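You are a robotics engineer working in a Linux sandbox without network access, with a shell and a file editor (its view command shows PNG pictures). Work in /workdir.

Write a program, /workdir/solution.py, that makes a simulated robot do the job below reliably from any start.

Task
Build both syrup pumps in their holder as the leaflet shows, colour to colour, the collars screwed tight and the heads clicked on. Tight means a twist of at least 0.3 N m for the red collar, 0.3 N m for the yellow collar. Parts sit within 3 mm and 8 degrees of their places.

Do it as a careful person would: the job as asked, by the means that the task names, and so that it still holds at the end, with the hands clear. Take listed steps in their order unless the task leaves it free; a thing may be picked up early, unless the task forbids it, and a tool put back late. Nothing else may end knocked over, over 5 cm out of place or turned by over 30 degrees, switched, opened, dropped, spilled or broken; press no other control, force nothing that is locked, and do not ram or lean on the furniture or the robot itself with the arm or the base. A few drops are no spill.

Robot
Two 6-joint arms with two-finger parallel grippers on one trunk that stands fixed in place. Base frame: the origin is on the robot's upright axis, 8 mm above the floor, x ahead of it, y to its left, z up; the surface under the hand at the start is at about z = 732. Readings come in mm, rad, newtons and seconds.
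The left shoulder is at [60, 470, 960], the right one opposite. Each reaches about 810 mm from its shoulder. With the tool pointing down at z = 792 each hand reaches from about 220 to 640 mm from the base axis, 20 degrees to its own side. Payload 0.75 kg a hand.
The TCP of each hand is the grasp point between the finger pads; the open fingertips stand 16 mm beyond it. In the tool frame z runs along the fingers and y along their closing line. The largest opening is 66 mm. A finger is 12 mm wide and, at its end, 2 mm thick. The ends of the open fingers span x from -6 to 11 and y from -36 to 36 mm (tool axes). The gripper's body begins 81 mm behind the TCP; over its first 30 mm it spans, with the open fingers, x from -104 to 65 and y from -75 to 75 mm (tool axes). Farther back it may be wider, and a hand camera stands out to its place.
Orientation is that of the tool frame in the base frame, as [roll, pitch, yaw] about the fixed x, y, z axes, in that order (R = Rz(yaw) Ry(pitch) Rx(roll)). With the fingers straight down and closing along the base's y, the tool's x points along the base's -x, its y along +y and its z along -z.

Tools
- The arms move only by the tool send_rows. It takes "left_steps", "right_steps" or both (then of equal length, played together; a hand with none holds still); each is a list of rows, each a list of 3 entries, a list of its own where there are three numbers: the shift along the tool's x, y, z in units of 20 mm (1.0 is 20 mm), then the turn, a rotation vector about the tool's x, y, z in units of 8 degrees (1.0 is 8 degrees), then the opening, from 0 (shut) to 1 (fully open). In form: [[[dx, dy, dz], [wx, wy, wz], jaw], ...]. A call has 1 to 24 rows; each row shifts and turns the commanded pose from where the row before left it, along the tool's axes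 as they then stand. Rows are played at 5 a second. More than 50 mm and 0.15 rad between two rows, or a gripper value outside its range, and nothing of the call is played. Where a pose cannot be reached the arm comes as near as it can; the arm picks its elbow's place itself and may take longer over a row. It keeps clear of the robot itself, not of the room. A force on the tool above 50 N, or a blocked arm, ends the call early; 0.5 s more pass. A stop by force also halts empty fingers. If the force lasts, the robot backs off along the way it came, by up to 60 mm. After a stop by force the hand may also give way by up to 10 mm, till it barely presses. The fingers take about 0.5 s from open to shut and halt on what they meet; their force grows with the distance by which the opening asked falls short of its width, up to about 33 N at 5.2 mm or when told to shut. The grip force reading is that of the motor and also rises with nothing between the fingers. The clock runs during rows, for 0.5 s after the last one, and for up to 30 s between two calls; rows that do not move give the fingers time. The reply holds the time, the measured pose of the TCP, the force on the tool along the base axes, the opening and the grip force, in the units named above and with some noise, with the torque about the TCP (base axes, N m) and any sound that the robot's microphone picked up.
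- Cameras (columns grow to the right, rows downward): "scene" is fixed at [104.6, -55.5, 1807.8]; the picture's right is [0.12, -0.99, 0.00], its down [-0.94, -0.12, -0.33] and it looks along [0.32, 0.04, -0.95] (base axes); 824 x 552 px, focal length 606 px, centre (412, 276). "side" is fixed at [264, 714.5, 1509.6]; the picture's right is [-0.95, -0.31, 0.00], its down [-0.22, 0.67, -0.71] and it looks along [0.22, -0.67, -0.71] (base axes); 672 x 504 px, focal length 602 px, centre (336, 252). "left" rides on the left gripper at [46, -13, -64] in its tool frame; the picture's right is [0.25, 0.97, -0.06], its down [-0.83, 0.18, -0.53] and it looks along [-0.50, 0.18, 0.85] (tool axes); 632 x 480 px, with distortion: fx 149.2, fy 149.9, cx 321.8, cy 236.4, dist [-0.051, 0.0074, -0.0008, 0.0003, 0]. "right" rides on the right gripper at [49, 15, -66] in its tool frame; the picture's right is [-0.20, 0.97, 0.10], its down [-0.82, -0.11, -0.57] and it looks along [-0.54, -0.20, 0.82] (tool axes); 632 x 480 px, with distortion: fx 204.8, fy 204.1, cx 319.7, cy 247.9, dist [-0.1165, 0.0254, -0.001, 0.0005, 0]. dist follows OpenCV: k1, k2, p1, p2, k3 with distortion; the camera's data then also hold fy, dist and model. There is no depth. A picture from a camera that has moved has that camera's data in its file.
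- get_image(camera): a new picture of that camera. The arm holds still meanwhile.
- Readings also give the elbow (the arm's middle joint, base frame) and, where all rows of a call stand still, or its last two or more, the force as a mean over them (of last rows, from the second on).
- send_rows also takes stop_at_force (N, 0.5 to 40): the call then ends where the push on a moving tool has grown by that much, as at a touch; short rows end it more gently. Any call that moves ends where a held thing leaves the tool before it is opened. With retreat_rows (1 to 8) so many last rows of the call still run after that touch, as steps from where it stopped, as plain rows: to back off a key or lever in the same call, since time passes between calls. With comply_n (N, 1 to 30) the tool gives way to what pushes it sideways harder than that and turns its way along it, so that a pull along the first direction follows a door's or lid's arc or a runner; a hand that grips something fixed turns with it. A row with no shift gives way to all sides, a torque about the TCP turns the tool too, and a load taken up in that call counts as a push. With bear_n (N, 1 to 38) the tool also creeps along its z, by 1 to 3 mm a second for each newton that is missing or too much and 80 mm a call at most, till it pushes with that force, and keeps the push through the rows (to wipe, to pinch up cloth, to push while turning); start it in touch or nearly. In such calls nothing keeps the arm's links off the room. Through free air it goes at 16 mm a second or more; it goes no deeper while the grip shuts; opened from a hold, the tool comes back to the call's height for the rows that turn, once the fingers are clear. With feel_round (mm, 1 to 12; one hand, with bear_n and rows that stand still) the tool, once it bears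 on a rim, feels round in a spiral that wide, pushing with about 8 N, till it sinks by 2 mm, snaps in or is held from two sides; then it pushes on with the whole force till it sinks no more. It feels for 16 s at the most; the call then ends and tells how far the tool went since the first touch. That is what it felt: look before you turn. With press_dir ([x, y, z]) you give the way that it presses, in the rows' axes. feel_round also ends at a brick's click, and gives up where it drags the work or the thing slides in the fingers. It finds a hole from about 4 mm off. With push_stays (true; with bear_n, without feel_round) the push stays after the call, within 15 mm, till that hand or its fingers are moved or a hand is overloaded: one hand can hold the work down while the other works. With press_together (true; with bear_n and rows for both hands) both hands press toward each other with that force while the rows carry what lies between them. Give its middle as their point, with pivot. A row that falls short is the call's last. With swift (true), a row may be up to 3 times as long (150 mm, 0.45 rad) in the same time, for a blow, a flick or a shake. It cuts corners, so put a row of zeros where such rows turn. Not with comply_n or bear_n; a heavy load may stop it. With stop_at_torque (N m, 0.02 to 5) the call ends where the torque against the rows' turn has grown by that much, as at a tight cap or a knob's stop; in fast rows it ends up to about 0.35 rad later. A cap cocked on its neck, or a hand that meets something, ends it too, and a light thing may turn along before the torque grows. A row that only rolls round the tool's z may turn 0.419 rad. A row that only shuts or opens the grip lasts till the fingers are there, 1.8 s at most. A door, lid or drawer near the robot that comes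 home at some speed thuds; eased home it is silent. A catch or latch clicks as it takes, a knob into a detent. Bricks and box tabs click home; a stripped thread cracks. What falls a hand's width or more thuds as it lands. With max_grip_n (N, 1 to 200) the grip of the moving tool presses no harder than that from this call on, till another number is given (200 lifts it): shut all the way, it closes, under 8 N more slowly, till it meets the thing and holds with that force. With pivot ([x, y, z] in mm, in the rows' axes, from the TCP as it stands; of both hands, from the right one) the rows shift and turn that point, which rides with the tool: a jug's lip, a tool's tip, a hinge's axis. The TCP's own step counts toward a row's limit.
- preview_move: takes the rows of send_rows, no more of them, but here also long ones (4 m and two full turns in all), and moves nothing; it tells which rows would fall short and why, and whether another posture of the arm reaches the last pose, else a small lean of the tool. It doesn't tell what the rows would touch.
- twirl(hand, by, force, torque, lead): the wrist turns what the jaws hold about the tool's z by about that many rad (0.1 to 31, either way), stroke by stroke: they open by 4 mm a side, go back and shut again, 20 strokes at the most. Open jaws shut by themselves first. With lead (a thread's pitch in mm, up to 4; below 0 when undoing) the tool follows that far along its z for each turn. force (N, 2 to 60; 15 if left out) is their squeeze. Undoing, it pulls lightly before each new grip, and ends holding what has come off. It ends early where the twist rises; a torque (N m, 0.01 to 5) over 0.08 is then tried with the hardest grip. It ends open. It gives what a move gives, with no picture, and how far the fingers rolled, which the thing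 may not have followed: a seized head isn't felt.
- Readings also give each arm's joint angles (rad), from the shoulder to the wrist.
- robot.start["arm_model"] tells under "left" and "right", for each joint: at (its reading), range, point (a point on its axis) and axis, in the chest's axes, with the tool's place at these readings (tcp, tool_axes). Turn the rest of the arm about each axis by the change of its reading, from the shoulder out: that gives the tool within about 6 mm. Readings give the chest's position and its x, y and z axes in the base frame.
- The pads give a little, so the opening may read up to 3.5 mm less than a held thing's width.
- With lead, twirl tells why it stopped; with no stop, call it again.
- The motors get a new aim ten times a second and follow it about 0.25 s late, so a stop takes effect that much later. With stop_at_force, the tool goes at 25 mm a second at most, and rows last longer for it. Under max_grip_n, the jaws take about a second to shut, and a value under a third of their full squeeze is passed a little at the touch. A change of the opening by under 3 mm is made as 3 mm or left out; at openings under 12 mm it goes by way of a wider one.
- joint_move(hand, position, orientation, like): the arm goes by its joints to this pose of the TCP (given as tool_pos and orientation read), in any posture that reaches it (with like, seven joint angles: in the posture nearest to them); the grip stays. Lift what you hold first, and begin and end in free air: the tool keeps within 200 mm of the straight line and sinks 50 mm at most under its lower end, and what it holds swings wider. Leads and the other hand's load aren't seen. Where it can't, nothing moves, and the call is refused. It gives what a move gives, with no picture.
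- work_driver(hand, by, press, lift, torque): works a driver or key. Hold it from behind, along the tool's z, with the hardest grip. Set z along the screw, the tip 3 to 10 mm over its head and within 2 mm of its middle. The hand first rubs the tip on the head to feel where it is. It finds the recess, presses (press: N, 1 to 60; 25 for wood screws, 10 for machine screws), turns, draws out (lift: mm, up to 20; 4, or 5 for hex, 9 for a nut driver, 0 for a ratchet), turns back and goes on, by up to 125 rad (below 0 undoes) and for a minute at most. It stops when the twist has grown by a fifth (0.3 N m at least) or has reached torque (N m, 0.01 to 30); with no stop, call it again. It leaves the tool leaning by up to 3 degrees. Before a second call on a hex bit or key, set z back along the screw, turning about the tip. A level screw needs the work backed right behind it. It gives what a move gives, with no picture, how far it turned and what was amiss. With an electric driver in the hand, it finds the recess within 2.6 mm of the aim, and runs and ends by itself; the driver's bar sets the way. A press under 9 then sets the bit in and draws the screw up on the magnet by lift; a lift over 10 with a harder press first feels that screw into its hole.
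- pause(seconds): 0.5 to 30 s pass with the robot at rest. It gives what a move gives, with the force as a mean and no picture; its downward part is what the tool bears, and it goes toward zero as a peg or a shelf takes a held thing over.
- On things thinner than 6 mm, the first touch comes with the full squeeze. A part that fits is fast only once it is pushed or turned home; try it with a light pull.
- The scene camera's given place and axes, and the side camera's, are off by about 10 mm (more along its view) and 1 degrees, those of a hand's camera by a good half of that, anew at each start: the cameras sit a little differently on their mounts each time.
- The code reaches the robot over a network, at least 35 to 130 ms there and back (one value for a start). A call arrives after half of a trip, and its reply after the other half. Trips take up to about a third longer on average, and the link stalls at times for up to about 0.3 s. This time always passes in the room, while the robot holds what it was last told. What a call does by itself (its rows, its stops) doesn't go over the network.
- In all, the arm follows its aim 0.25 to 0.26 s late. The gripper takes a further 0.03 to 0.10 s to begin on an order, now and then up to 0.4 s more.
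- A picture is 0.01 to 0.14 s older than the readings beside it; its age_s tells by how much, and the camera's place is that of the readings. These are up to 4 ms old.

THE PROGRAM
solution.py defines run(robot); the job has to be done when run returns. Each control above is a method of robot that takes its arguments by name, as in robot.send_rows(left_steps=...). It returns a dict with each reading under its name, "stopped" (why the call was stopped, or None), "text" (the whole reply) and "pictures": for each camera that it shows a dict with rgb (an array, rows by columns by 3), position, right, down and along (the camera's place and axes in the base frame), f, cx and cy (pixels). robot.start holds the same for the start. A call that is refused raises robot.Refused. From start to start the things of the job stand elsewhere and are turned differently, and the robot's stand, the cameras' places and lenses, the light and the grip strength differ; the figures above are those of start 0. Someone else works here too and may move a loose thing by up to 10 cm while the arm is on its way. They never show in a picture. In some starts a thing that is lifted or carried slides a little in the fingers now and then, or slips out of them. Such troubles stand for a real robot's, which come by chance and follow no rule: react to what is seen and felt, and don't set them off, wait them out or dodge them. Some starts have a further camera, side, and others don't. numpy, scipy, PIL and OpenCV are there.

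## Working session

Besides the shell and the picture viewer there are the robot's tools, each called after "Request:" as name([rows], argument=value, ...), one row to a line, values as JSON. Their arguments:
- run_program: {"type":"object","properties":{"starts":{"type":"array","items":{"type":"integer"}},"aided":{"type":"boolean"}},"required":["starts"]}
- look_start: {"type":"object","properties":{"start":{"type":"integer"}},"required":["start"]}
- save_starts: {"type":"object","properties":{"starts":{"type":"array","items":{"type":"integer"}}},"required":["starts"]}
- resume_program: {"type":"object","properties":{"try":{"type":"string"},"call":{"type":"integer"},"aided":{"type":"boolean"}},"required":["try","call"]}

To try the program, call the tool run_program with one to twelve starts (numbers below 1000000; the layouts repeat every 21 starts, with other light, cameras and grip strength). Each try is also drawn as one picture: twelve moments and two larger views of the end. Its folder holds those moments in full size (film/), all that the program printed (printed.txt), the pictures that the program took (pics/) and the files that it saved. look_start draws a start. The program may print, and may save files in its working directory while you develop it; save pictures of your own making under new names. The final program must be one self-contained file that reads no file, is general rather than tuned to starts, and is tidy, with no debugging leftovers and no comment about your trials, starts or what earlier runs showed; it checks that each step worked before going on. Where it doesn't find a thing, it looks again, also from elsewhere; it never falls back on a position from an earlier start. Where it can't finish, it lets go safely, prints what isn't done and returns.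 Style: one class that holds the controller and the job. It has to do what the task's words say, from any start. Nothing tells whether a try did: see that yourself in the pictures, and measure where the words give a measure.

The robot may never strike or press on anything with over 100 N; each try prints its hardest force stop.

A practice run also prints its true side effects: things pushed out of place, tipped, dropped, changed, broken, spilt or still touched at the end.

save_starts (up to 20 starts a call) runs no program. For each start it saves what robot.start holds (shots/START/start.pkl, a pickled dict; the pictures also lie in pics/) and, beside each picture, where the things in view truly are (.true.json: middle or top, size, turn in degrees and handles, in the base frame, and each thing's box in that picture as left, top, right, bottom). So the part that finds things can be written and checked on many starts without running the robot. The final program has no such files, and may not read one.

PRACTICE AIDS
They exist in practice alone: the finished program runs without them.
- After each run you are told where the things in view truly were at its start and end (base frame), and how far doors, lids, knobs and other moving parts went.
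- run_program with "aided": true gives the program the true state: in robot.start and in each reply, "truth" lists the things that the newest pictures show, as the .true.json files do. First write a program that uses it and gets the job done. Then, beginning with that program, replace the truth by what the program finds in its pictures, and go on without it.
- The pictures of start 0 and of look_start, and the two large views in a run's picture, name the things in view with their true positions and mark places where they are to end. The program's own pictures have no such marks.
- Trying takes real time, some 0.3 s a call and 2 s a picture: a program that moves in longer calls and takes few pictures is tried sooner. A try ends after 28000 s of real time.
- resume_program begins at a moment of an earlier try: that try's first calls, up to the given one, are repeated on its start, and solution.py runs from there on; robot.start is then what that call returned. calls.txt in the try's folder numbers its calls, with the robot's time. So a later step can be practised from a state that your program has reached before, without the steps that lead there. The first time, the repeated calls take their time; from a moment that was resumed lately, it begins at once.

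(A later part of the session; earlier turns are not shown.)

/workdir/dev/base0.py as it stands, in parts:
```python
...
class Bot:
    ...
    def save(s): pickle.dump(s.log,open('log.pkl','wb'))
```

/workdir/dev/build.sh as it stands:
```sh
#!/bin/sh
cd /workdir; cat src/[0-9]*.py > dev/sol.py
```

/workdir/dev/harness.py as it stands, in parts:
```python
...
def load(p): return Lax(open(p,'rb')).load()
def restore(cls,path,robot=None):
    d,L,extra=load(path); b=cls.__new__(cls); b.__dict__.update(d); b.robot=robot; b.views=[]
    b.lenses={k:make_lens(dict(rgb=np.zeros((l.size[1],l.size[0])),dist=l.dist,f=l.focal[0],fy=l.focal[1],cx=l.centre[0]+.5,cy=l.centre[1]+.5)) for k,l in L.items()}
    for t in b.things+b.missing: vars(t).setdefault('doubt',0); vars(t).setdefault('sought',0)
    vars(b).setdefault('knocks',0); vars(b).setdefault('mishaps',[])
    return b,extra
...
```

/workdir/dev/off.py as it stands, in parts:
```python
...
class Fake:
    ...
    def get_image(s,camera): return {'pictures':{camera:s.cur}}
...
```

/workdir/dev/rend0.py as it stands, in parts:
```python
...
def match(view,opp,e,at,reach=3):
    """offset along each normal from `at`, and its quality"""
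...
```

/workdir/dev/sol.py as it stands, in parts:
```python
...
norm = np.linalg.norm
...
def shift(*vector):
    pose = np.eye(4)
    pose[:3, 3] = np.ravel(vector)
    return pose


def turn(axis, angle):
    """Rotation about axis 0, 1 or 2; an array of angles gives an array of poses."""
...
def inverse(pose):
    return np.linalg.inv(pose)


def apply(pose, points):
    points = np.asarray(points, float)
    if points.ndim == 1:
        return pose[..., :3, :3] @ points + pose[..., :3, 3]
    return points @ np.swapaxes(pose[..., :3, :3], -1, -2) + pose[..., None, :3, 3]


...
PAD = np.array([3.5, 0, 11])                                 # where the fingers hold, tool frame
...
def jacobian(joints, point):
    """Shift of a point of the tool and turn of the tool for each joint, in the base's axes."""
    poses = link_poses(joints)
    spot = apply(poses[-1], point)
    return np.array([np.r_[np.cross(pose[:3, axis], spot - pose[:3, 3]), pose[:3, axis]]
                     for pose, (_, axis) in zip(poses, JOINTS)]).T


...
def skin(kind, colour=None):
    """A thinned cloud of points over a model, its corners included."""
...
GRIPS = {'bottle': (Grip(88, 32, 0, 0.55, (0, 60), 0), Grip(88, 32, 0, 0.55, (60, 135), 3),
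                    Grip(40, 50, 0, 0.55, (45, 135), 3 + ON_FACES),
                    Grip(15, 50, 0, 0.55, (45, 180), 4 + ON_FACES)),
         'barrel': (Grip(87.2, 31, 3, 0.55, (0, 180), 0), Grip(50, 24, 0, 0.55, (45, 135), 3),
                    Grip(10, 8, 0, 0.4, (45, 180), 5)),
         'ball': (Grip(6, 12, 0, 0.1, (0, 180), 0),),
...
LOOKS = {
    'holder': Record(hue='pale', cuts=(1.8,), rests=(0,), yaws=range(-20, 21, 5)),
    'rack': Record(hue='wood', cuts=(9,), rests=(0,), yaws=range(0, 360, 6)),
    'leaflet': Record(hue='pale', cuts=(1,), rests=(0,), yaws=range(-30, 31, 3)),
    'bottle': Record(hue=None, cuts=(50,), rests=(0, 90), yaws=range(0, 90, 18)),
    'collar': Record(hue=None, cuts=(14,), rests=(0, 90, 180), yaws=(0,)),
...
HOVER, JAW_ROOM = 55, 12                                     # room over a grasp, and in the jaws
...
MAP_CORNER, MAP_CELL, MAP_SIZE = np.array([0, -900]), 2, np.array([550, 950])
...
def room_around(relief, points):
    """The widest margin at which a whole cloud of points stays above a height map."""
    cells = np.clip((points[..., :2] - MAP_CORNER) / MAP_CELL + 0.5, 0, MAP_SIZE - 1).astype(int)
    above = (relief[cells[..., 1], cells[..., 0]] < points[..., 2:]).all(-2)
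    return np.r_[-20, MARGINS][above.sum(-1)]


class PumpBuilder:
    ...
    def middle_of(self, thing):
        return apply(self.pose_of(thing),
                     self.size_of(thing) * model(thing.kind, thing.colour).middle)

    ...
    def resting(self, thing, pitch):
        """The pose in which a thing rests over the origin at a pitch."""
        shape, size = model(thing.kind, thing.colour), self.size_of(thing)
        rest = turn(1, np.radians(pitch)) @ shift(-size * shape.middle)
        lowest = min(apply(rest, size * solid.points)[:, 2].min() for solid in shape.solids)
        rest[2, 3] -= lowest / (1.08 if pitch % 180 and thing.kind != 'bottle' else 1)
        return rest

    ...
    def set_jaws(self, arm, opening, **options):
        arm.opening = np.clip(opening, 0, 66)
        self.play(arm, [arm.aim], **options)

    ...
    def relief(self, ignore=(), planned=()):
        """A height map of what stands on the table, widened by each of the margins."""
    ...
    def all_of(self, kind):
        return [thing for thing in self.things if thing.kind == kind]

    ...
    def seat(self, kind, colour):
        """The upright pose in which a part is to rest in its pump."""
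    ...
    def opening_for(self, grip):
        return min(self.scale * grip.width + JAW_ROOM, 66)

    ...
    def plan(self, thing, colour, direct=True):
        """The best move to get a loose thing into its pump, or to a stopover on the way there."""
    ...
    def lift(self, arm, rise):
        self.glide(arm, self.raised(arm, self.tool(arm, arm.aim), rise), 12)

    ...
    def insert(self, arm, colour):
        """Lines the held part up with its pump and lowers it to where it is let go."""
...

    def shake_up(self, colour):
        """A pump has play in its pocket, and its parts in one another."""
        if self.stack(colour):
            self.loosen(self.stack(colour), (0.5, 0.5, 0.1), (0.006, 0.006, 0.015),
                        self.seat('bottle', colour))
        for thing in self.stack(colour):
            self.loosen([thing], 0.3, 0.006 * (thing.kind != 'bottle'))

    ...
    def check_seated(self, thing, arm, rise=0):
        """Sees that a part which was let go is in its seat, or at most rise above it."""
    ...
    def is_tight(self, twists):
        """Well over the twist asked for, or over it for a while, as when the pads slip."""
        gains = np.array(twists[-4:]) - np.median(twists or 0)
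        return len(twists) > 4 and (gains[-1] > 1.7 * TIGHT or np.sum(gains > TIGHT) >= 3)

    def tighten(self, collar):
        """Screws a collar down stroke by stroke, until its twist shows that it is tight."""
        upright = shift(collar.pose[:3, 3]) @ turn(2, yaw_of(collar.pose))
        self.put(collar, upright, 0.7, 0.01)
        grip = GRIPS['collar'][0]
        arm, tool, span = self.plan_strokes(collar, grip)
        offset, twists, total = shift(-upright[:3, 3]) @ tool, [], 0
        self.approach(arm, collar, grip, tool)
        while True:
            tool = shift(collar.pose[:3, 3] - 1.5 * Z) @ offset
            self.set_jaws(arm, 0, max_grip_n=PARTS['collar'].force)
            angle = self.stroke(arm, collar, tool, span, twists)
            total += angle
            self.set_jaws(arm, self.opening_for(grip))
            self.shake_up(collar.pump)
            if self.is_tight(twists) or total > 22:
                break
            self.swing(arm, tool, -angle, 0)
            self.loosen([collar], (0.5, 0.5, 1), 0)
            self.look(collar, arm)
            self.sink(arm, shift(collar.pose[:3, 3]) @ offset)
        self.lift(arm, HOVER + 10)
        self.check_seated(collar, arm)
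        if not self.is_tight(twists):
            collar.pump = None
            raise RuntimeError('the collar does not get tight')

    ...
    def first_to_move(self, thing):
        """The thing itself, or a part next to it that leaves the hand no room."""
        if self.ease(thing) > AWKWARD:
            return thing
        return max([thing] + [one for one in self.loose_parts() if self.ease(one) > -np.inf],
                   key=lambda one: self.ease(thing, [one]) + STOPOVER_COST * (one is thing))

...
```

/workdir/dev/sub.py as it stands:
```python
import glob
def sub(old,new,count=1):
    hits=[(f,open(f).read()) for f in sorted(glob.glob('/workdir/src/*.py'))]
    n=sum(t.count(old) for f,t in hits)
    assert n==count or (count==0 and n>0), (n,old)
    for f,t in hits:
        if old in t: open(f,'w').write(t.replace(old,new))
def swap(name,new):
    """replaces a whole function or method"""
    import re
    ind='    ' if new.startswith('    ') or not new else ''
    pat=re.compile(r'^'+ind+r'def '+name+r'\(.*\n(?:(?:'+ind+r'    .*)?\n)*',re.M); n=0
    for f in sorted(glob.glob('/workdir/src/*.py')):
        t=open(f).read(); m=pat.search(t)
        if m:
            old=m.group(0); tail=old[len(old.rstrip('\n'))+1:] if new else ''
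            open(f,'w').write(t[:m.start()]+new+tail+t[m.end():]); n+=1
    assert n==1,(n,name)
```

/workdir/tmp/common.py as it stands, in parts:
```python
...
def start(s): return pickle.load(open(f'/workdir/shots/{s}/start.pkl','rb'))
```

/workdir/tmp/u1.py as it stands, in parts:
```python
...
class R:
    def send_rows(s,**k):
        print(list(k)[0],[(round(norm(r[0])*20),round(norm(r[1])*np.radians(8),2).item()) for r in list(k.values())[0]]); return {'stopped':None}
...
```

View /workdir/runs/049_start111/film.png

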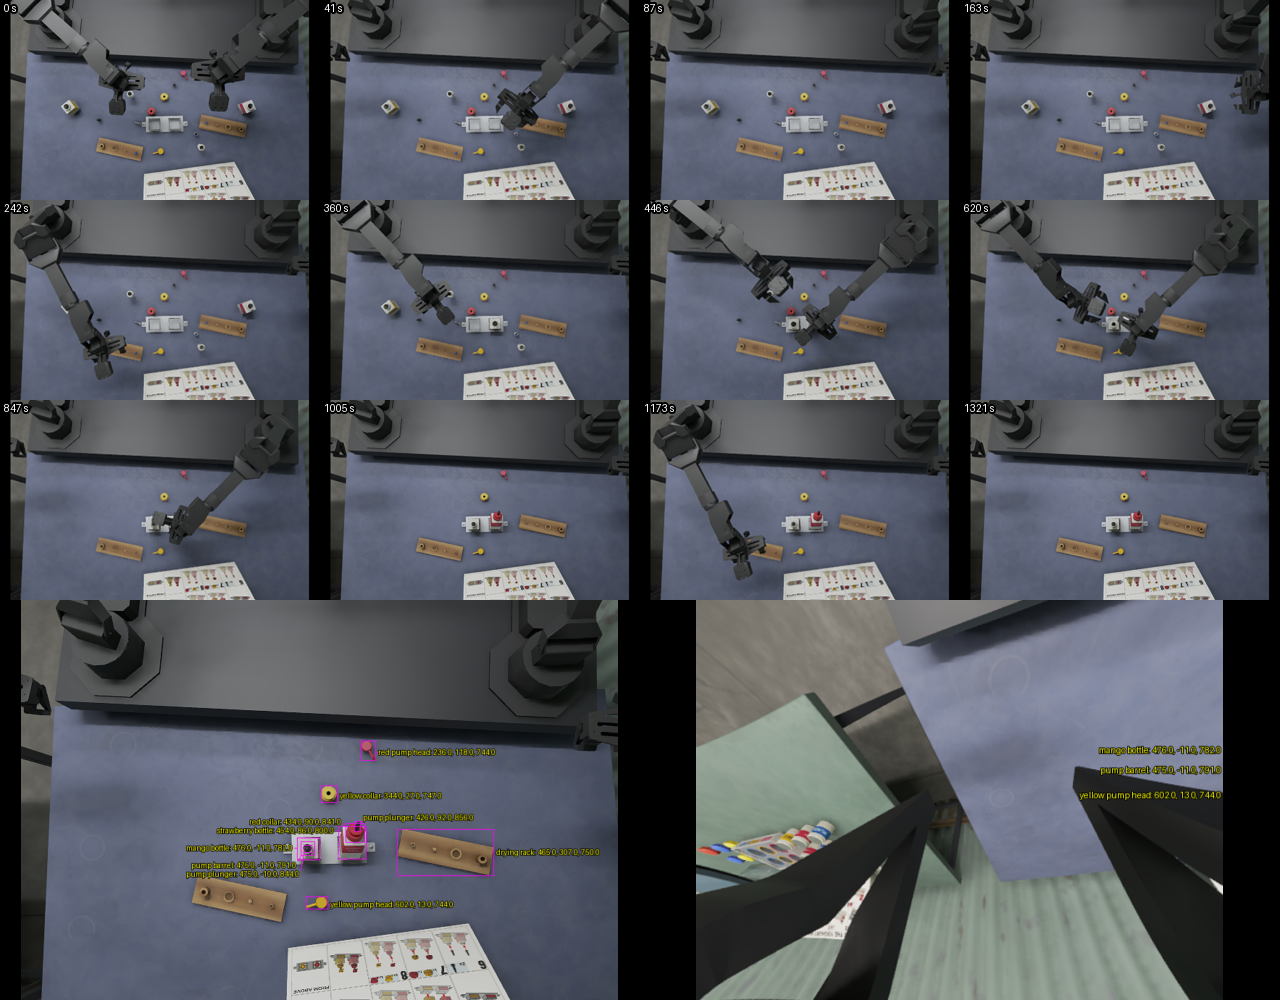

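```bash
cd /workdir && ls runs/049_start111/pics/*.png | sed 's#.*/##; s/.png//' | awk -F_ '$1>560' | tr '\n' ' '; echo; awk '$1>470 && $1<570 {printf "%s:%s:%s ", $1,$2,substr($4,1,1)}' runs/049_start111/calls.txt
```

```text
576_left 592_left 608_left 620_right 621_left 624_scene 626_left 628_left 631_left 633_left 636_left 638_left 640_scene 642_left 645_left 648_left 650_left 653_left 656_left 658_left 661_left 665_left 668_right 671_right 674_right 676_right 678_right 681_right 684_right 687_right 691_right 693_scene 695_left 698_left 701_left 704_left 707_left 710_left 712_left 714_left 716_left 720_right 722_right 724_right 726_right 729_right 732_right 734_right 737_right 740_right 
471:858.4:s 472:859.5:s 473:861.0:s 474:862.1:s 475:863.3:s 476:864.5:s 477:865.7:s 478:866.9:s 479:868.1:s 480:869.3:s 481:870.3:s 482:875.3:s 483:875.5:g 484:876.7:s 485:877.7:s 486:878.9:s 487:880.2:s 488:881.4:s 489:882.6:s 490:883.9:s 491:885.0:s 492:886.2:s 493:887.4:s 494:888.6:s 495:889.8:s 496:890.9:s 497:891.9:s 498:897.0:s 499:897.0:g 500:898.3:s 501:899.8:s 502:901.2:s 503:902.4:s 504:903.6:s 505:904.7:s 506:905.9:s 507:907.1:s 508:908.3:s 509:909.5:s 510:910.8:s 511:911.9:s 512:913.1:s 513:914.1:s 514:919.1:s 515:919.2:g 516:920.5:s 517:921.9:s 518:923.1:s 519:924.4:s 520:925.6:s 521:926.8:s 522:928.1:s 523:929.3:s 524:930.4:s 525:931.6:s 526:932.8:s 527:934.1:s 528:935.3:s 529:936.3:s 530:941.3:s 531:941.4:g 532:942.8:s 533:944.2:s 534:945.4:s 535:946.6:s 536:947.8:s 537:949.0:s 538:950.2:s 539:951.5:s 540:952.7:s 541:953.9:s 542:955.0:s 543:956.3:s 544:957.5:s 545:958.3:s 546:963.3:s 547:963.4:g 548:964.7:s 549:965.7:s 550:967.1:s 551:968.2:s 552:969.5:s 553:970.6:s 554:971.8:s 555:973.0:s 556:974.2:s 557:975.4:s 558:976.5:s 559:977.7:s 560:979.0:s 561:980.0:s 562:985.0:s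 563:985.1:g 564:986.3:s 565:987.8:s 566:989.0:s 567:990.2:s 568:991.4:s 569:992.4:s 
```

```bash
cd /workdir && ls runs/049_start111/pics/*.png | sed 's#.*/##; s/.png//' | awk -F_ '$1>460 && $1<625' | tr '\n' ' '; awk '$1>566 && $1<580 {printf "%s:%s:%s ", $1,$2,substr($4,1,1)}' runs/049_start111/calls.txt; python - <<'E'
from PIL import Image, ImageDraw
import glob
fs=[f for f in sorted(glob.glob('runs/049_start111/pics/*.png')) if 460<int(f.split('/')[-1][:3])<623][-12:]
W=Image.new('RGB',(1400,900))
for i,f in enumerate(fs):
    im=Image.open(f).convert('RGB'); w,h=im.size
    im=im.crop((w//2-175,h//2-150,w//2+175,h//2+150)); ImageDraw.Draw(im).text((3,3),f.split('/')[-1],fill=(255,255,0))
    W.paste(im,((i%4)*350,(i//4)*300))
W.save('/tmp/m.png')
E
```

```text
461_left 468_left 472_right 473_left 476_right 477_left 482_right 483_left 486_right 487_left 490_left 492_left 510_left 526_left 543_left 559_left 576_left 592_left 608_left 620_right 621_left 624_scene 567:990.2:s 568:991.4:s 569:992.4:s 570:993.3:s 571:994.3:s 572:995.3:s 573:997.5:s 574:997.6:g 575:997.7:g 576:1000.0:s 577:1004.6:s 578:1004.7:g 579:1009.6:s 
```

View /tmp/m.png

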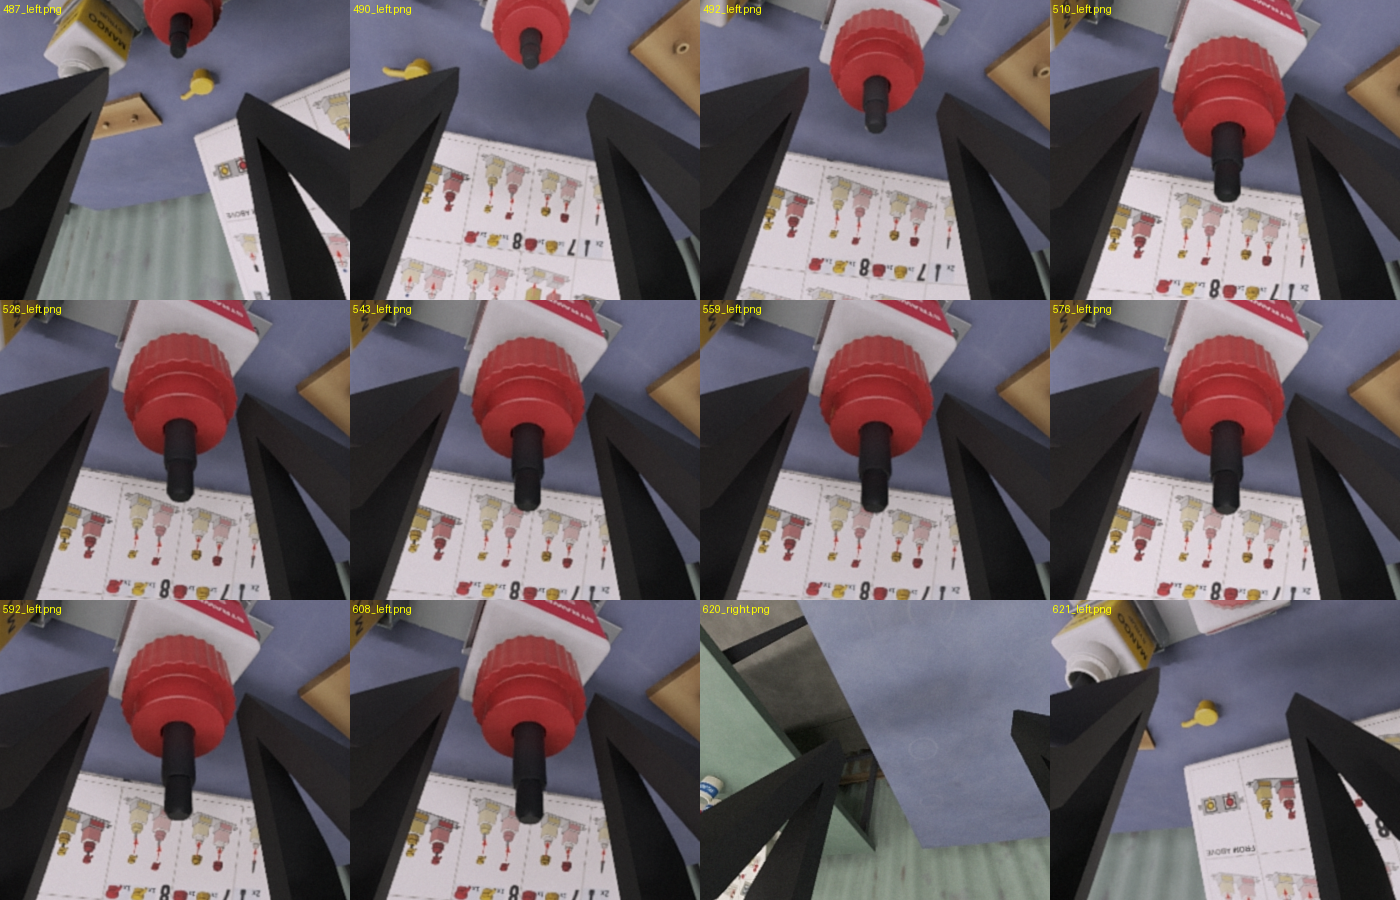

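```bash
cd /workdir && cat > solution.py <<'E'
import numpy as np
from scipy.spatial.transform import Rotation as R
def show(tag,r):
    if 'time_s' in r:
        print(tag,r['time_s'],r['left_tool_pos'],r['left_orientation'],'w',r['left_grip_width'],'g',r['left_grasp_force'],'F',r['left_contact_force'],r['left_wrist_torque'],r.get('stopped'))
    else:
        print('   ',[(t['name'][:5],t['centre'],t['yaw']) for t in r.get('truth') or [] if 'straw' in t['name'] or 'red collar' in t['name']])
def run(robot):
    r=robot.start; show('start',r); print(r['left_joint angles'])
    w=r['left_grip_width']/66
    show('scene',robot.get_image(camera='scene')); robot.get_image(camera='left')
    for k in range(4):
        M=R.from_euler('xyz',r['left_orientation']).as_matrix()
        d=M.T@np.array([0,0,8.])/20
        r=robot.send_rows(left_steps=[[d.tolist(),[0,0,0],w]]*2); show('up',r)
        show('pic',robot.get_image(camera='left'))
E
```

```text
(no output)
```

Request:
resume_program(try="049_start111", call=572, aided=true)

```text
start 111: the program ran to its end; ended at 1000 s after 10 calls; force stops 0; side effects: none; picture: runs/050_start111/film.png
truly, at the start (base frame, mm): strawberry bottle middle [374.0, 405.0, 778.0], turned 115.0 degrees; pump barrel middle [563.0, 201.0, 780.0], turned -81.0 degrees; valve ball middle [454.0, 229.0, 757.0], turned -98.0 degrees; pump spring middle [510.0, 184.0, 748.0], turned -106.0 degrees; pump plunger middle [285.0, 71.0, 758.0], turned -78.0 degrees; mango bottle middle [421.0, -404.0, 778.0], turned -47.0 degrees; pump barrel middle [348.0, -125.0, 780.0], turned 107.0 degrees; valve ball middle [613.0, -89.0, 757.0], turned -98.0 degrees; pump spring middle [475.0, -89.0, 742.0], turned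 -16.0 degrees; pump plunger middle [472.0, -274.0, 758.0], turned 142.0 degrees; red collar middle [416.0, -30.0, 747.0], turned -176.0 degrees; red pump head middle [236.0, 118.0, 744.0], turned 123.0 degrees; yellow collar middle [344.0, 27.0, 747.0], turned -54.0 degrees; yellow pump head middle [602.0, 13.0, 744.0], turned 22.0 degrees; drying rack middle [601.0, -168.0, 750.0], turned -98.0 degrees; drying rack middle [465.0, 308.0, 750.0], turned -98.0 degrees
truly, at the end (base frame, mm): strawberry bottle middle [395.0, 73.0, 772.0], turned 108.0 degrees; pump barrel middle [387.0, 70.0, 767.0], turned -67.0 degrees; pump spring middle [371.0, 64.0, 758.0], turned -83.0 degrees; pump plunger middle [337.0, 52.0, 745.0], turned -80.0 degrees; mango bottle middle [476.0, -11.0, 782.0], turned -85.0 degrees; pump barrel middle [475.0, -11.0, 791.0], turned 63.0 degrees; pump spring middle [475.0, -11.0, 806.0], turned -154.0 degrees; pump plunger middle [475.0, -10.0, 844.0], turned 117.0 degrees; red collar middle [356.0, 59.0, 753.0], turned -154.0 degrees; red pump head middle [236.0, 118.0, 744.0], turned 123.0 degrees; yellow collar middle [341.0, 24.0, 747.0], turned -51.0 degrees; yellow pump head middle [602.0, 13.0, 744.0], turned 22.0 degrees; drying rack middle [465.0, 307.0, 750.0], turned -98.0 degrees; leaflet middle [761.0, 178.0, 866.0], turned -79.0 degrees; drying rack middle [601.0, -168.0, 750.0], turned -98.0 degrees
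start 995.3 [465.8, 72.8, 834.5] [3.089, 0.216, 2.628] w 50.0 g 0.1 F [5.6, -7.1, -2.6] [-0.01, -0.08, 0.01] None
[0.815, 0.757, 0.0, 1.18, -0.134, 1.016, 0.367]
    [('straw', [470.0, 84.0, 784.0], 95.0), ('red c', [471.0, 87.0, 829.0], -4.0)]
up 996.5 [459.3, 73.5, 838.5] [3.084, 0.194, 2.616] w 50.0 g 0.0 F [2.3, -2.4, -5.7] [-0.07, -0.1, -0.03] None
    [('straw', [468.0, 84.0, 791.0], 95.0), ('red c', [466.0, 87.0, 837.0], -4.0)]
up 997.6 [461.9, 75.2, 859.6] [3.086, 0.201, 2.625] w 50.0 g 0.1 F [0.6, -1.2, -5.6] [-0.14, -0.15, 0.0] None
    [('straw', [469.0, 86.0, 808.0], 96.0), ('red c', [467.0, 88.0, 853.0], -3.0)]
up 998.6 [462.9, 75.8, 877.1] [3.084, 0.206, 2.625] w 50.0 g 0.2 F [0.3, -1.0, -3.4] [-0.1, -0.15, 0.0] None
    [('straw', [418.0, 78.0, 780.0], 100.0), ('red c', [380.0, 70.0, 757.0], -158.0)]
up 999.7 [462.8, 76.0, 892.8] [3.084, 0.206, 2.625] w 50.0 g 0.0 F [0.8, -1.3, -4.4] [-0.04, -0.15, 0.0] None
    [('straw', [395.0, 73.0, 772.0], 108.0), ('red c', [356.0, 59.0, 753.0], -154.0)]
```

View /workdir/runs/049_start113/film.png

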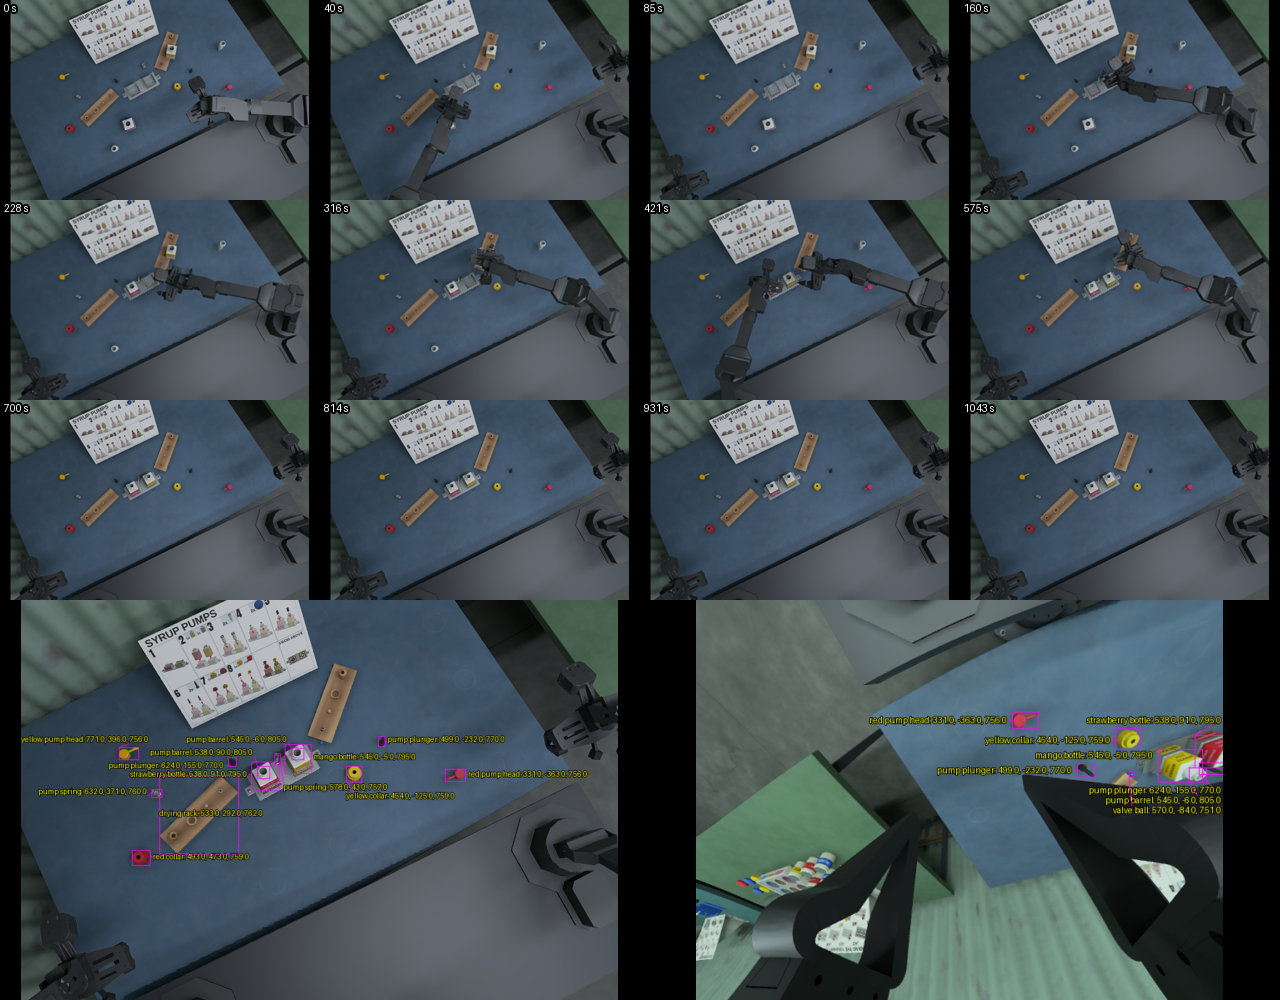

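```bash
cd /workdir && cp dev/sol.py solution.py; ls runs/050_start111/pics/*.png | sed 's#.*/##; s/.png//' | tr '\n' ' '; echo; grep -n joint_move runs/049_start113/calls.txt; ls runs/049_start113/pics/*.png | sed 's#.*/##; s/.png//; s/_left/l/; s/_right/r/; s/_scene/S/' | awk '$1+0>48 && $1+0<400' | tr '\n' ' '
cat > dev/mos.py <<'E'
"""mos.py HALF COLS run:pic[@x,y] ... -> /tmp/m.png"""
import sys,glob
from PIL import Image, ImageDraw
h,cols=int(sys.argv[1]),int(sys.argv[2]); T=[]; S=1320//cols
for a in sys.argv[3:]:
    run,ps=a.split(':')
    for p in ps.split('+'):
        p,_,at=p.partition('@'); f=glob.glob(f"/workdir/runs/{run.replace('_','_start')}/pics/{int(p):03d}_*.png")[0]
        im=Image.open(f).convert('RGB'); x,y=map(int,at.split(',')) if at else (im.size[0]//2,im.size[1]//2)
        im=im.crop((x-h,y-h*3//4,x+h,y+h*3//4)).resize((S,S*3//4),Image.LANCZOS); ImageDraw.Draw(im).text((3,3),f.split('/')[-1],fill=(255,255,0)); T.append(im)
W=Image.new('RGB',(S*cols,S*3//4*(-(-len(T)//cols))))
for i,im in enumerate(T): W.paste(im,((i%cols)*S,(i//cols)*(S*3//4)))
W.save('/tmp/m.png')
E
```

```text
621_scene 622_left 624_left 626_left 628_left 630_left 
1:1 1.2 s joint_move
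2:2 2.0 s joint_move
51:51 133.3 s joint_move
113:113 242.6 s joint_move
054r 056r 062r 070S 072l 075l 079r 081r 085r 087r 091l 094l 100l 104r 105l 108r 109l 117r 118l 121r 122l 126r 128r 133r 140S 142r 144r 147r 149r 151r 153r 158r 161r 173r 178l 179r 182l 183r 199l 200r 203l 204r 209S 211r 213r 216r 219r 221r 223r 226l 229l 234l 237r 238l 241r 242l 250r 251l 254r 255l 258r 261r 268r 272l 273r 277l 278r 285l 286r 289l 290r 295l 297l 306l 309r 310l 313r 314l 315r 316l 320r 321l 324l 328S 330r 332r 335r 337r 339r 342r 344S 346r 348r 351r 353r 355r 357r 360S 362r 364r 367r 369r 371r 373r 376S 378r 380r 383r 385r 387r 389r 391S 393r 395r 398r 
```

```bash
cd /workdir && python dev/mos.py 200 3 050_111:622+624+626 049_113:62+133+144+330+335+339
```

```text
(no output)
```

View /tmp/m.png

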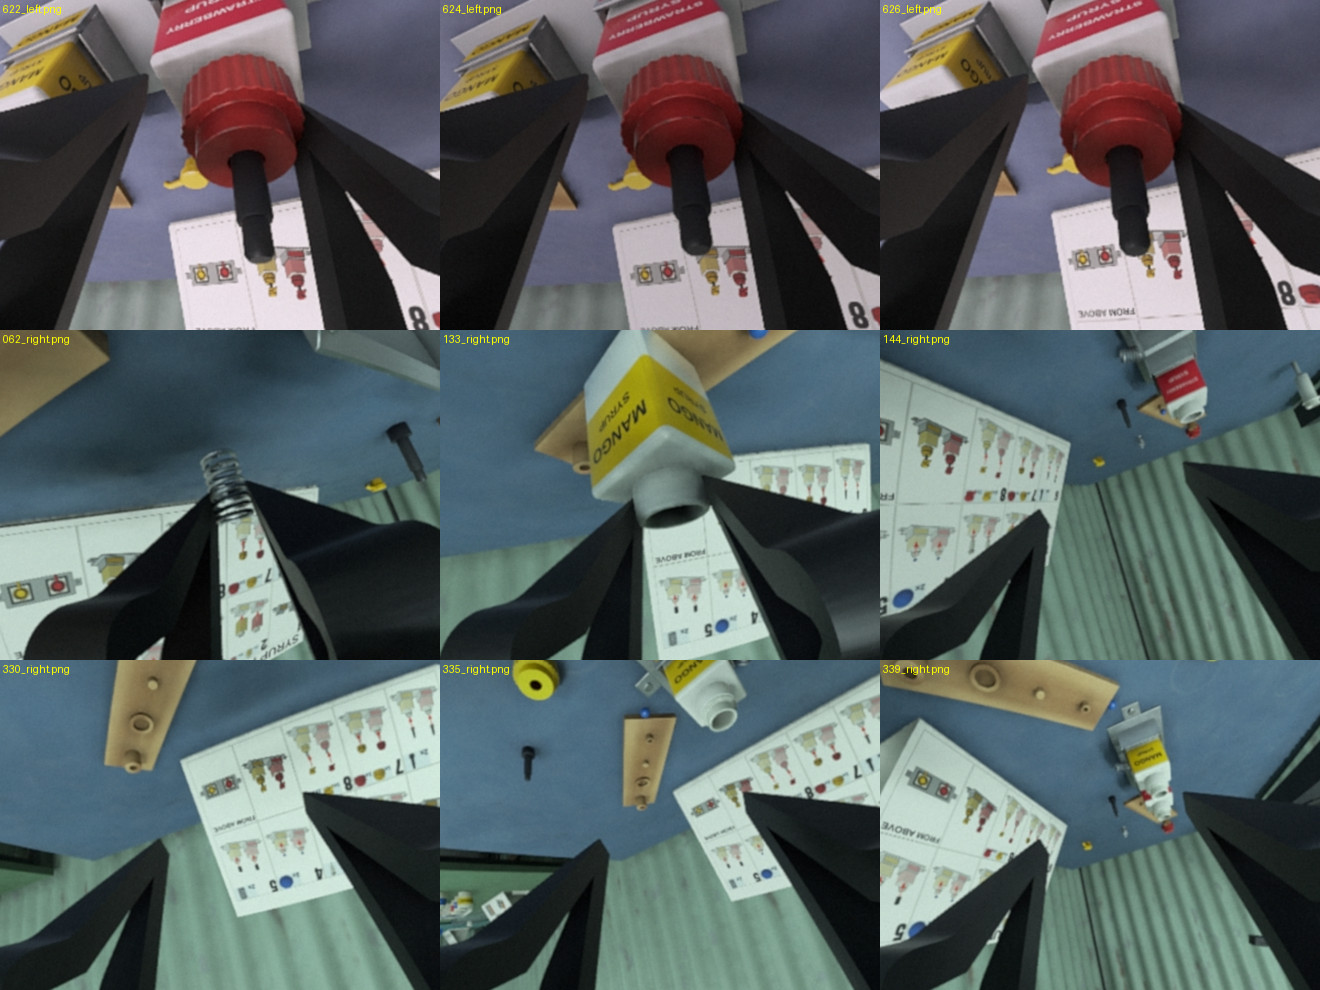

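```bash
cd /workdir && export OPENBLAS_NUM_THREADS=1 && cat > /tmp/t2.py <<'E'
import sys; sys.path.insert(0,'/workdir/dev')
from harness import *
import glob
rows=[]
for run in sorted(glob.glob('/workdir/runs/04[1248]*')+glob.glob('/workdir/runs/03[79]*')):
    if not os.path.exists(run+'/log.txt'): continue
    L=open(run+'/log.txt').read().split('\n'); cur=[]
    for i,l in enumerate(L):
        m=re.match(r'\[(\d+) \d+s\]\s+stroke (\w+) (\d+).*off \[(.*)\]',l)
        if not m: continue
        off=np.array(m[4].split(),float); n=int(re.match(r'\[(\d+)',L[i+1])[1]) if L[i+1].startswith('[') else None
        if n is None or not os.path.exists(f'{run}/v/{n}.pkl'): continue
        b,_=restore(PumpBuilder,f'{run}/v/{n}.pkl') if 0 else (None,None)
        d=load(f'{run}/v/{n}.pkl')[0]; a=d['arms'][m[2]]; J=jacobian(a.joints,PAD)[:3]
        cur.append((norm(off[:2]),norm((J@a.trim)[:2]),norm((J@(a.joints-a.aim))[:2])))
        if 'look2' in L[i+1]: rows.append((run[-12:],m[2][0],m[3],cur)); cur=[]
rows.sort(key=lambda r:-r[3][-1][2])
print(len(rows)); print('after lift err',np.percentile([r[3][-1][2] for r in rows],[50,75,90,100]).round(1),'off',np.percentile([c[0] for r in rows for c in r[3]],[50,75,90,100]).round(1),'trim',np.percentile([r[3][-1][1] for r in rows],[50,75,90,100]).round(1))
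for r in rows[:8]: print(r[:3],' '.join('%.0f/%.0f/%.0f'%c for c in r[3]))
E
python /tmp/t2.py
```

```text
49
after lift err [1.3 1.9 2.3 3.3] off [1.1 1.6 2.3 5.9] trim [2.4 3.4 4.7 5.5]
('/042_start95', 'l', '31') 1/3/1 1/3/1 1/2/1 2/3/1 1/3/2 1/5/0 1/5/3
('/037_start70', 'l', '64') 1/2/1 2/2/2 2/3/1 1/3/1 1/2/0 2/2/1 1/2/1 2/3/1 3/4/3
('/039_start80', 'r', '20') 0/2/1 0/1/1 2/1/1 2/1/1 0/1/2 2/2/2 3/1/1 1/1/0 2/1/3
('/037_start67', 'l', '28') 1/2/1 1/2/1 1/2/2 2/2/0 1/2/2 2/4/2 1/5/2
('/037_start71', 'l', '99') 1/2/3 2/3/1 0/2/2 1/3/2 1/3/0 0/3/1 1/3/1 2/3/2
('/037_start68', 'l', '88') 0/2/1 0/2/1 1/3/1 2/3/0 1/3/1 1/2/0 2/1/0 3/1/2
('/039_start84', 'r', '3') 2/3/2 2/2/0 0/3/1 1/3/0 1/2/1 0/3/2 1/3/2
('/042_start94', 'r', '44') 2/1/1 1/1/1 2/2/1 0/2/0 1/1/1 2/2/0 4/2/1 3/3/2
```

```bash
cd /workdir && cat > dev/probe.py <<'E'
import numpy as np
from scipy.spatial.transform import Rotation as R
MODE='%s'
def run(robot):
    st=dict(r=robot.start,w=robot.start['left_grip_width']/66)
    def go(tag,d=(0,0,0),a=0,w=None,n=1):
        r=st['r']; M=R.from_euler('xyz',r['left_orientation']).as_matrix()
        if w is not None: st['w']=w/66
        r=st['r']=robot.send_rows(left_steps=[[(M.T@d/20/n).tolist(),(M.T@[0,0,a]/8/n).tolist(),st['w']]]*n,pivot=[3.5,0,11])
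        T=robot.get_image(camera='left')['truth']
        print(tag,r['left_tool_pos'],'w',r['left_grip_width'],'F',r['left_contact_force'],r['left_wrist_torque'],[(t['centre'],t['yaw']) for t in T if 'red collar' in t['name']])
    for m in MODE:
        if m=='o': go('open',w=66)
        if m=='h': go('half',w=50)
        if m=='b': go('back',a=20,n=4)
        if m=='r': go('relax',a=6,n=2)
        if m=='s': go('shut',w=0)
        if m=='n': go('none',w=0)
        if m=='u': go('up',d=(0,0,14),n=2)
E
sed "s/%s/ouu/" dev/probe.py > solution.py
```

```text
(no output)
```

Request:
resume_program(try="049_start111", call=572, aided=true)

```text
start 111: the program ran to its end; ended at 999 s after 6 calls; force stops 0; side effects: the hand isn't clear of sp barrel red; picture: runs/051_start111/film.png
truly, at the start (base frame, mm): strawberry bottle middle [374.0, 405.0, 778.0], turned 115.0 degrees; pump barrel middle [563.0, 201.0, 780.0], turned -81.0 degrees; valve ball middle [454.0, 229.0, 757.0], turned -98.0 degrees; pump spring middle [510.0, 184.0, 748.0], turned -106.0 degrees; pump plunger middle [285.0, 71.0, 758.0], turned -78.0 degrees; mango bottle middle [421.0, -404.0, 778.0], turned -47.0 degrees; pump barrel middle [348.0, -125.0, 780.0], turned 107.0 degrees; valve ball middle [613.0, -89.0, 757.0], turned -98.0 degrees; pump spring middle [475.0, -89.0, 742.0], turned -16.0 degrees; pump plunger middle [472.0, -274.0, 758.0], turned 142.0 degrees; red collar middle [416.0, -30.0, 747.0], turned -176.0 degrees; red pump head middle [236.0, 118.0, 744.0], turned 123.0 degrees; yellow collar middle [344.0, 27.0, 747.0], turned -54.0 degrees; yellow pump head middle [602.0, 13.0, 744.0], turned 22.0 degrees; drying rack middle [601.0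, -168.0, 750.0], turned -98.0 degrees; drying rack middle [465.0, 308.0, 750.0], turned -98.0 degrees
truly, at the end (base frame, mm): strawberry bottle middle [470.0, 84.0, 784.0], turned 95.0 degrees; pump plunger middle [472.0, 89.0, 846.0], turned -51.0 degrees; mango bottle middle [476.0, -11.0, 782.0], turned -85.0 degrees; pump barrel middle [475.0, -11.0, 791.0], turned 63.0 degrees; pump plunger middle [475.0, -10.0, 844.0], turned 117.0 degrees; red collar middle [472.0, 88.0, 829.0], turned -4.0 degrees; red pump head middle [236.0, 118.0, 744.0], turned 123.0 degrees; yellow collar middle [344.0, 27.0, 747.0], turned -54.0 degrees; yellow pump head middle [602.0, 13.0, 744.0], turned 22.0 degrees; drying rack middle [465.0, 307.0, 750.0], turned -98.0 degrees; leaflet middle [761.0, 178.0, 866.0], turned -79.0 degrees; drying rack middle [601.0, -168.0, 750.0], turned -98.0 degrees
open [465.4, 72.5, 834.4] w 66.1 F [7.6, -7.6, -1.7] [-0.05, 0.0, 0.04] [([472.0, 88.0, 829.0], -4.0)]
up [463.6, 75.1, 843.6] w 66.1 F [1.5, -2.4, -3.5] [-0.1, -0.09, 0.0] [([472.0, 88.0, 829.0], -4.0)]
up [463.2, 75.9, 856.7] w 66.1 F [0.0, -0.9, -3.7] [-0.09, -0.16, -0.07] [([472.0, 88.0, 829.0], -4.0)]
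```

```bash
cd /workdir && export OPENBLAS_NUM_THREADS=1 && python - <<'E'
import sys; sys.path.insert(0,'/workdir/dev')
from sub import sub
sub("""            self.set_jaws(arm, self.opening_for(grip))
            self.shake_up(collar.pump)
            if self.is_tight(twists) or total > 22:
                break
            self.swing""","""            if self.is_tight(twists) or total > 22:
                break
            self.set_jaws(arm, self.opening_for(grip))
            self.shake_up(collar.pump)
            self.swing""")
sub("""        self.lift(arm, HOVER + 10)
        self.check_seated(collar, arm)""","""        self.set_jaws(arm, 66)                               # a finger can catch on the ribs
        self.shake_up(collar.pump, 3)
        self.lift(arm, HOVER + 10)
        self.check_seated(collar, arm)""")
sub("""    def shake_up(self, colour):""","""    def shake_up(self, colour, force=1):""")
sub("""(0.5, 0.5, 0.1), (0.006, 0.006, 0.015),
""","""(0.5, 0.5, 0.1), (0.006 * force, 0.006 * force, 0.015),
""")
E
sh dev/build.sh; cp dev/sol.py solution.py
cat > dev/dropsim.py <<'E'
"""offline: parts dropped at random, sliding up to obstacles; can the planner get them in?"""
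import sys; sys.path.insert(0,'/workdir/dev')
from resurvey import *
def cks(run):
    return [(int(m[0]),m[1],m[2]) for m in re.findall(r'\[(\d+) \d+s\] CHECKPOINT (\w+) (\w+) 1\n',open(run+'/log.txt').read())]
def H(R,p): c=np.clip((p[...,:2]-MAP_CORNER)/MAP_CELL+.5,0,MAP_SIZE-1).astype(int); return R[c[...,1],c[...,0],0]
def dropped(run,n,k,c,i):
    rng=np.random.default_rng(n*10+i); b,_=restore(PumpBuilder,f'{run}/ck_{n}.pkl')
    t=[x for x in b.all_of(k) if not x.pump and x.colour in(None,c)][0]; R=b.relief([t]); sk=b.scale*skin(k,t.colour)
    for _ in range(500):
        base=(t.pose if i%4<3 else b.seat(k,c))[:3,3]*(1,1,0); pitch=rng.choice(LOOKS[k].rests[k not in('head','collar','ball'):])
        P=shift(base+np.r_[rng.normal(size=2)*60,0])@turn(2,rng.uniform(0,6.28))@b.resting(t,pitch); pts=apply(P,sk); h=H(R,pts).max()
        if h<=11 and H(R,pts.mean(0))==h: break
    P=shift(h*Z)@P; d=turn(2,rng.uniform(0,6.28))[:3,0]
    for _ in range(int(rng.uniform(0,300 if k=='ball' else 0 if k in('bottle','head') else 100))):
        pts=apply(shift(d)@P,sk)
        if H(R,pts).max()>h or pts[:,0].max()>740 or abs(pts[:,1]).max()>560: break
        P=shift(d)@P
        if H(R,pts).max()<h: P=shift((H(R,pts).max()-h)*Z)@P; h=H(R,pts).max()
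    t.pose=P; m=b.middle_of(t)
    near=min((x for x in b.things if x is not t),key=lambda x:np.inf if x.pump else room_around(b.relief([y for y in b.things if y is not x]),apply(P,sk)*(1,1,0)+Z)) if room_around(R,apply(P,sk)*(1,1,0)+Z)<20 else None
    return b,t,f"{run[-3:]} {n} {k} {i} {m[:2].round()} rel{apply(inverse(b.all_of('holder')[0].pose),m)[:2].round()} p{pitch} h{h} room{room_around(R,apply(P,sk)*(1,1,0)+(h+1)*Z)} {near and near.kind}"
def go(job):
    run,n,k,c=job; out=[]
    for i in range(N):
        try: b,t,text=dropped(run,n,k,c,i)
        except IndexError: continue
        log=[]
        for it in range(7):
            x=b.first_to_move(t); r=b.plan(x,x.colour or c,x is t); m,a,stop=r.merit,r.arm,r.stopover
            if m==-np.inf and hasattr(b,'plan_push'):
                r=b.plan_push(x); m,stop=r.merit,r.goal; log.append(f'P{m:.0f}')
            else: log.append(f"{'' if x is t else x.kind}{m:.0f}{a.hand[0]}{'' if r.grip is GRIPS[x.kind][0] else 'g%d'%r.grip.level}{'' if stop is None else 'U' if stop[2,2]>.7 else 'L'}")
            if m==-np.inf or stop is None: break
            x.pose=stop
        out.append((k,m>-np.inf and stop is None,len(log),text+' '+' '.join(log[:4])))
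    return out
N=int(os.environ.get('N',2))
if __name__=='__main__':
    J=[(r,*x) for r in sorted(glob.glob('/workdir/runs/04[12]*')) for x in cks(r) if x[1] in sys.argv[1:]]
    with Pool(2) as p: O=[o for r in p.map(go,J,1) for o in r]
    for k in sys.argv[1:]:
        A=[o for o in O if o[0]==k]; print(k,len(A),'ok',sum(o[1] for o in A),sorted(Counter(o[2] for o in A if o[1]).items()))
        for o in [o for o in A if not o[1]][:int(os.environ.get('SHOW',6))]: print('  ',' '.join(o[3].split()))
E
time python dev/dropsim.py barrel ball spring plunger collar head
```

```text
barrel 48 ok 44 [(1, 30), (2, 14)]
   t89 108 barrel 1 [723. -55.] rel[177. -94.] p86 h0 room24 None -infl
   t89 139 barrel 1 [669. -77.] rel[ 125. -119.] p86 h0 room0 rack -infl
   t92 128 barrel 0 [200. 201.] rel[-326. 181.] p86 h0 room0 holder -infl
   t96 154 barrel 1 [683. -45.] rel[ 160. -112.] p86 h0 room2 leaflet -infl
ball 48 ok 33 [(1, 33)]
   t87 197 ball 1 [570. 44.] rel[49. 43.] p0 h0 room0 holder -infl
   t89 171 ball 1 [764. -64.] rel[ 218. -102.] p0 h0 room10 leaflet -infl
   t89 207 ball 0 [ 702. -140.] rel[ 160. -181.] p0 h10 room0 rack -infl
   t90 189 ball 0 [714. -44.] rel[218. -87.] p0 h0 room0 leaflet -infl
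   t91 198 ball 1 [706. -94.] rel[ 199. -188.] p0 h0 room32 None -infl
   t91 225 ball 0 [ 547. -169.] rel[ 33. -246.] p0 h0 room0 rack -infl
spring 48 ok 43 [(1, 35), (2, 7), (3, 1)]
   106 237 spring 1 [621. 118.] rel[ 95. 158.] p90 h0 room2 collar -infl
   106 271 spring 1 [597. 28.] rel[80. 66.] p90 h0 room16 holder -infl
   t88 279 spring 0 [ 676. -195.] rel[ 157. -308.] p90 h0 room32 None -infl
   t88 279 spring 1 [802. -29.] rel[ 300. -157.] p90 h0 room0 leaflet -infl
   t95 246 spring 1 [561. 127.] rel[ 60. -79.] p90 h0 room6 holder -infl
plunger 48 ok 45 [(1, 32), (2, 13)]
   t87 347 plunger 0 [ 729. -249.] rel[ 197. -255.] p95 h0 room24 None -infl
   t91 341 plunger 1 [210. 34.] rel[-282. -12.] p95 h0 room10 holder -infl
   t93 357 plunger 0 [ 779. -278.] rel[ 268. -364.] p95 h0 room32 None -infl
collar 48 ok 47 [(1, 30), (2, 17)]
   t88 551 collar 1 [683. -31.] rel[ 182. -146.] p90 h0 room0 leaflet -infl
head 48 ok 22 [(1, 20), (2, 2)]
   t87 659 head 1 [398. 81.] rel[-122. 87.] p180 h0 room32 None -infl
   t87 706 head 0 [452. 331.] rel[-58. 335.] p180 h0 room32 None -infl
   t87 706 head 1 [403. 444.] rel[-103. 449.] p180 h0 room32 None -infl
   t88 694 head 1 [343. 40.] rel[-148. -38.] p180 h0 room32 None -infl
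   t88 734 head 0 [264. 469.] rel[-179. 397.] p180 h0 room32 None -infl
   t88 734 head 1 [372. 437.] rel[-76. 353.] p180 h0 room6 rack -infl
real	3m54.793s
user	7m35.367s
sys	0m6.250s
```

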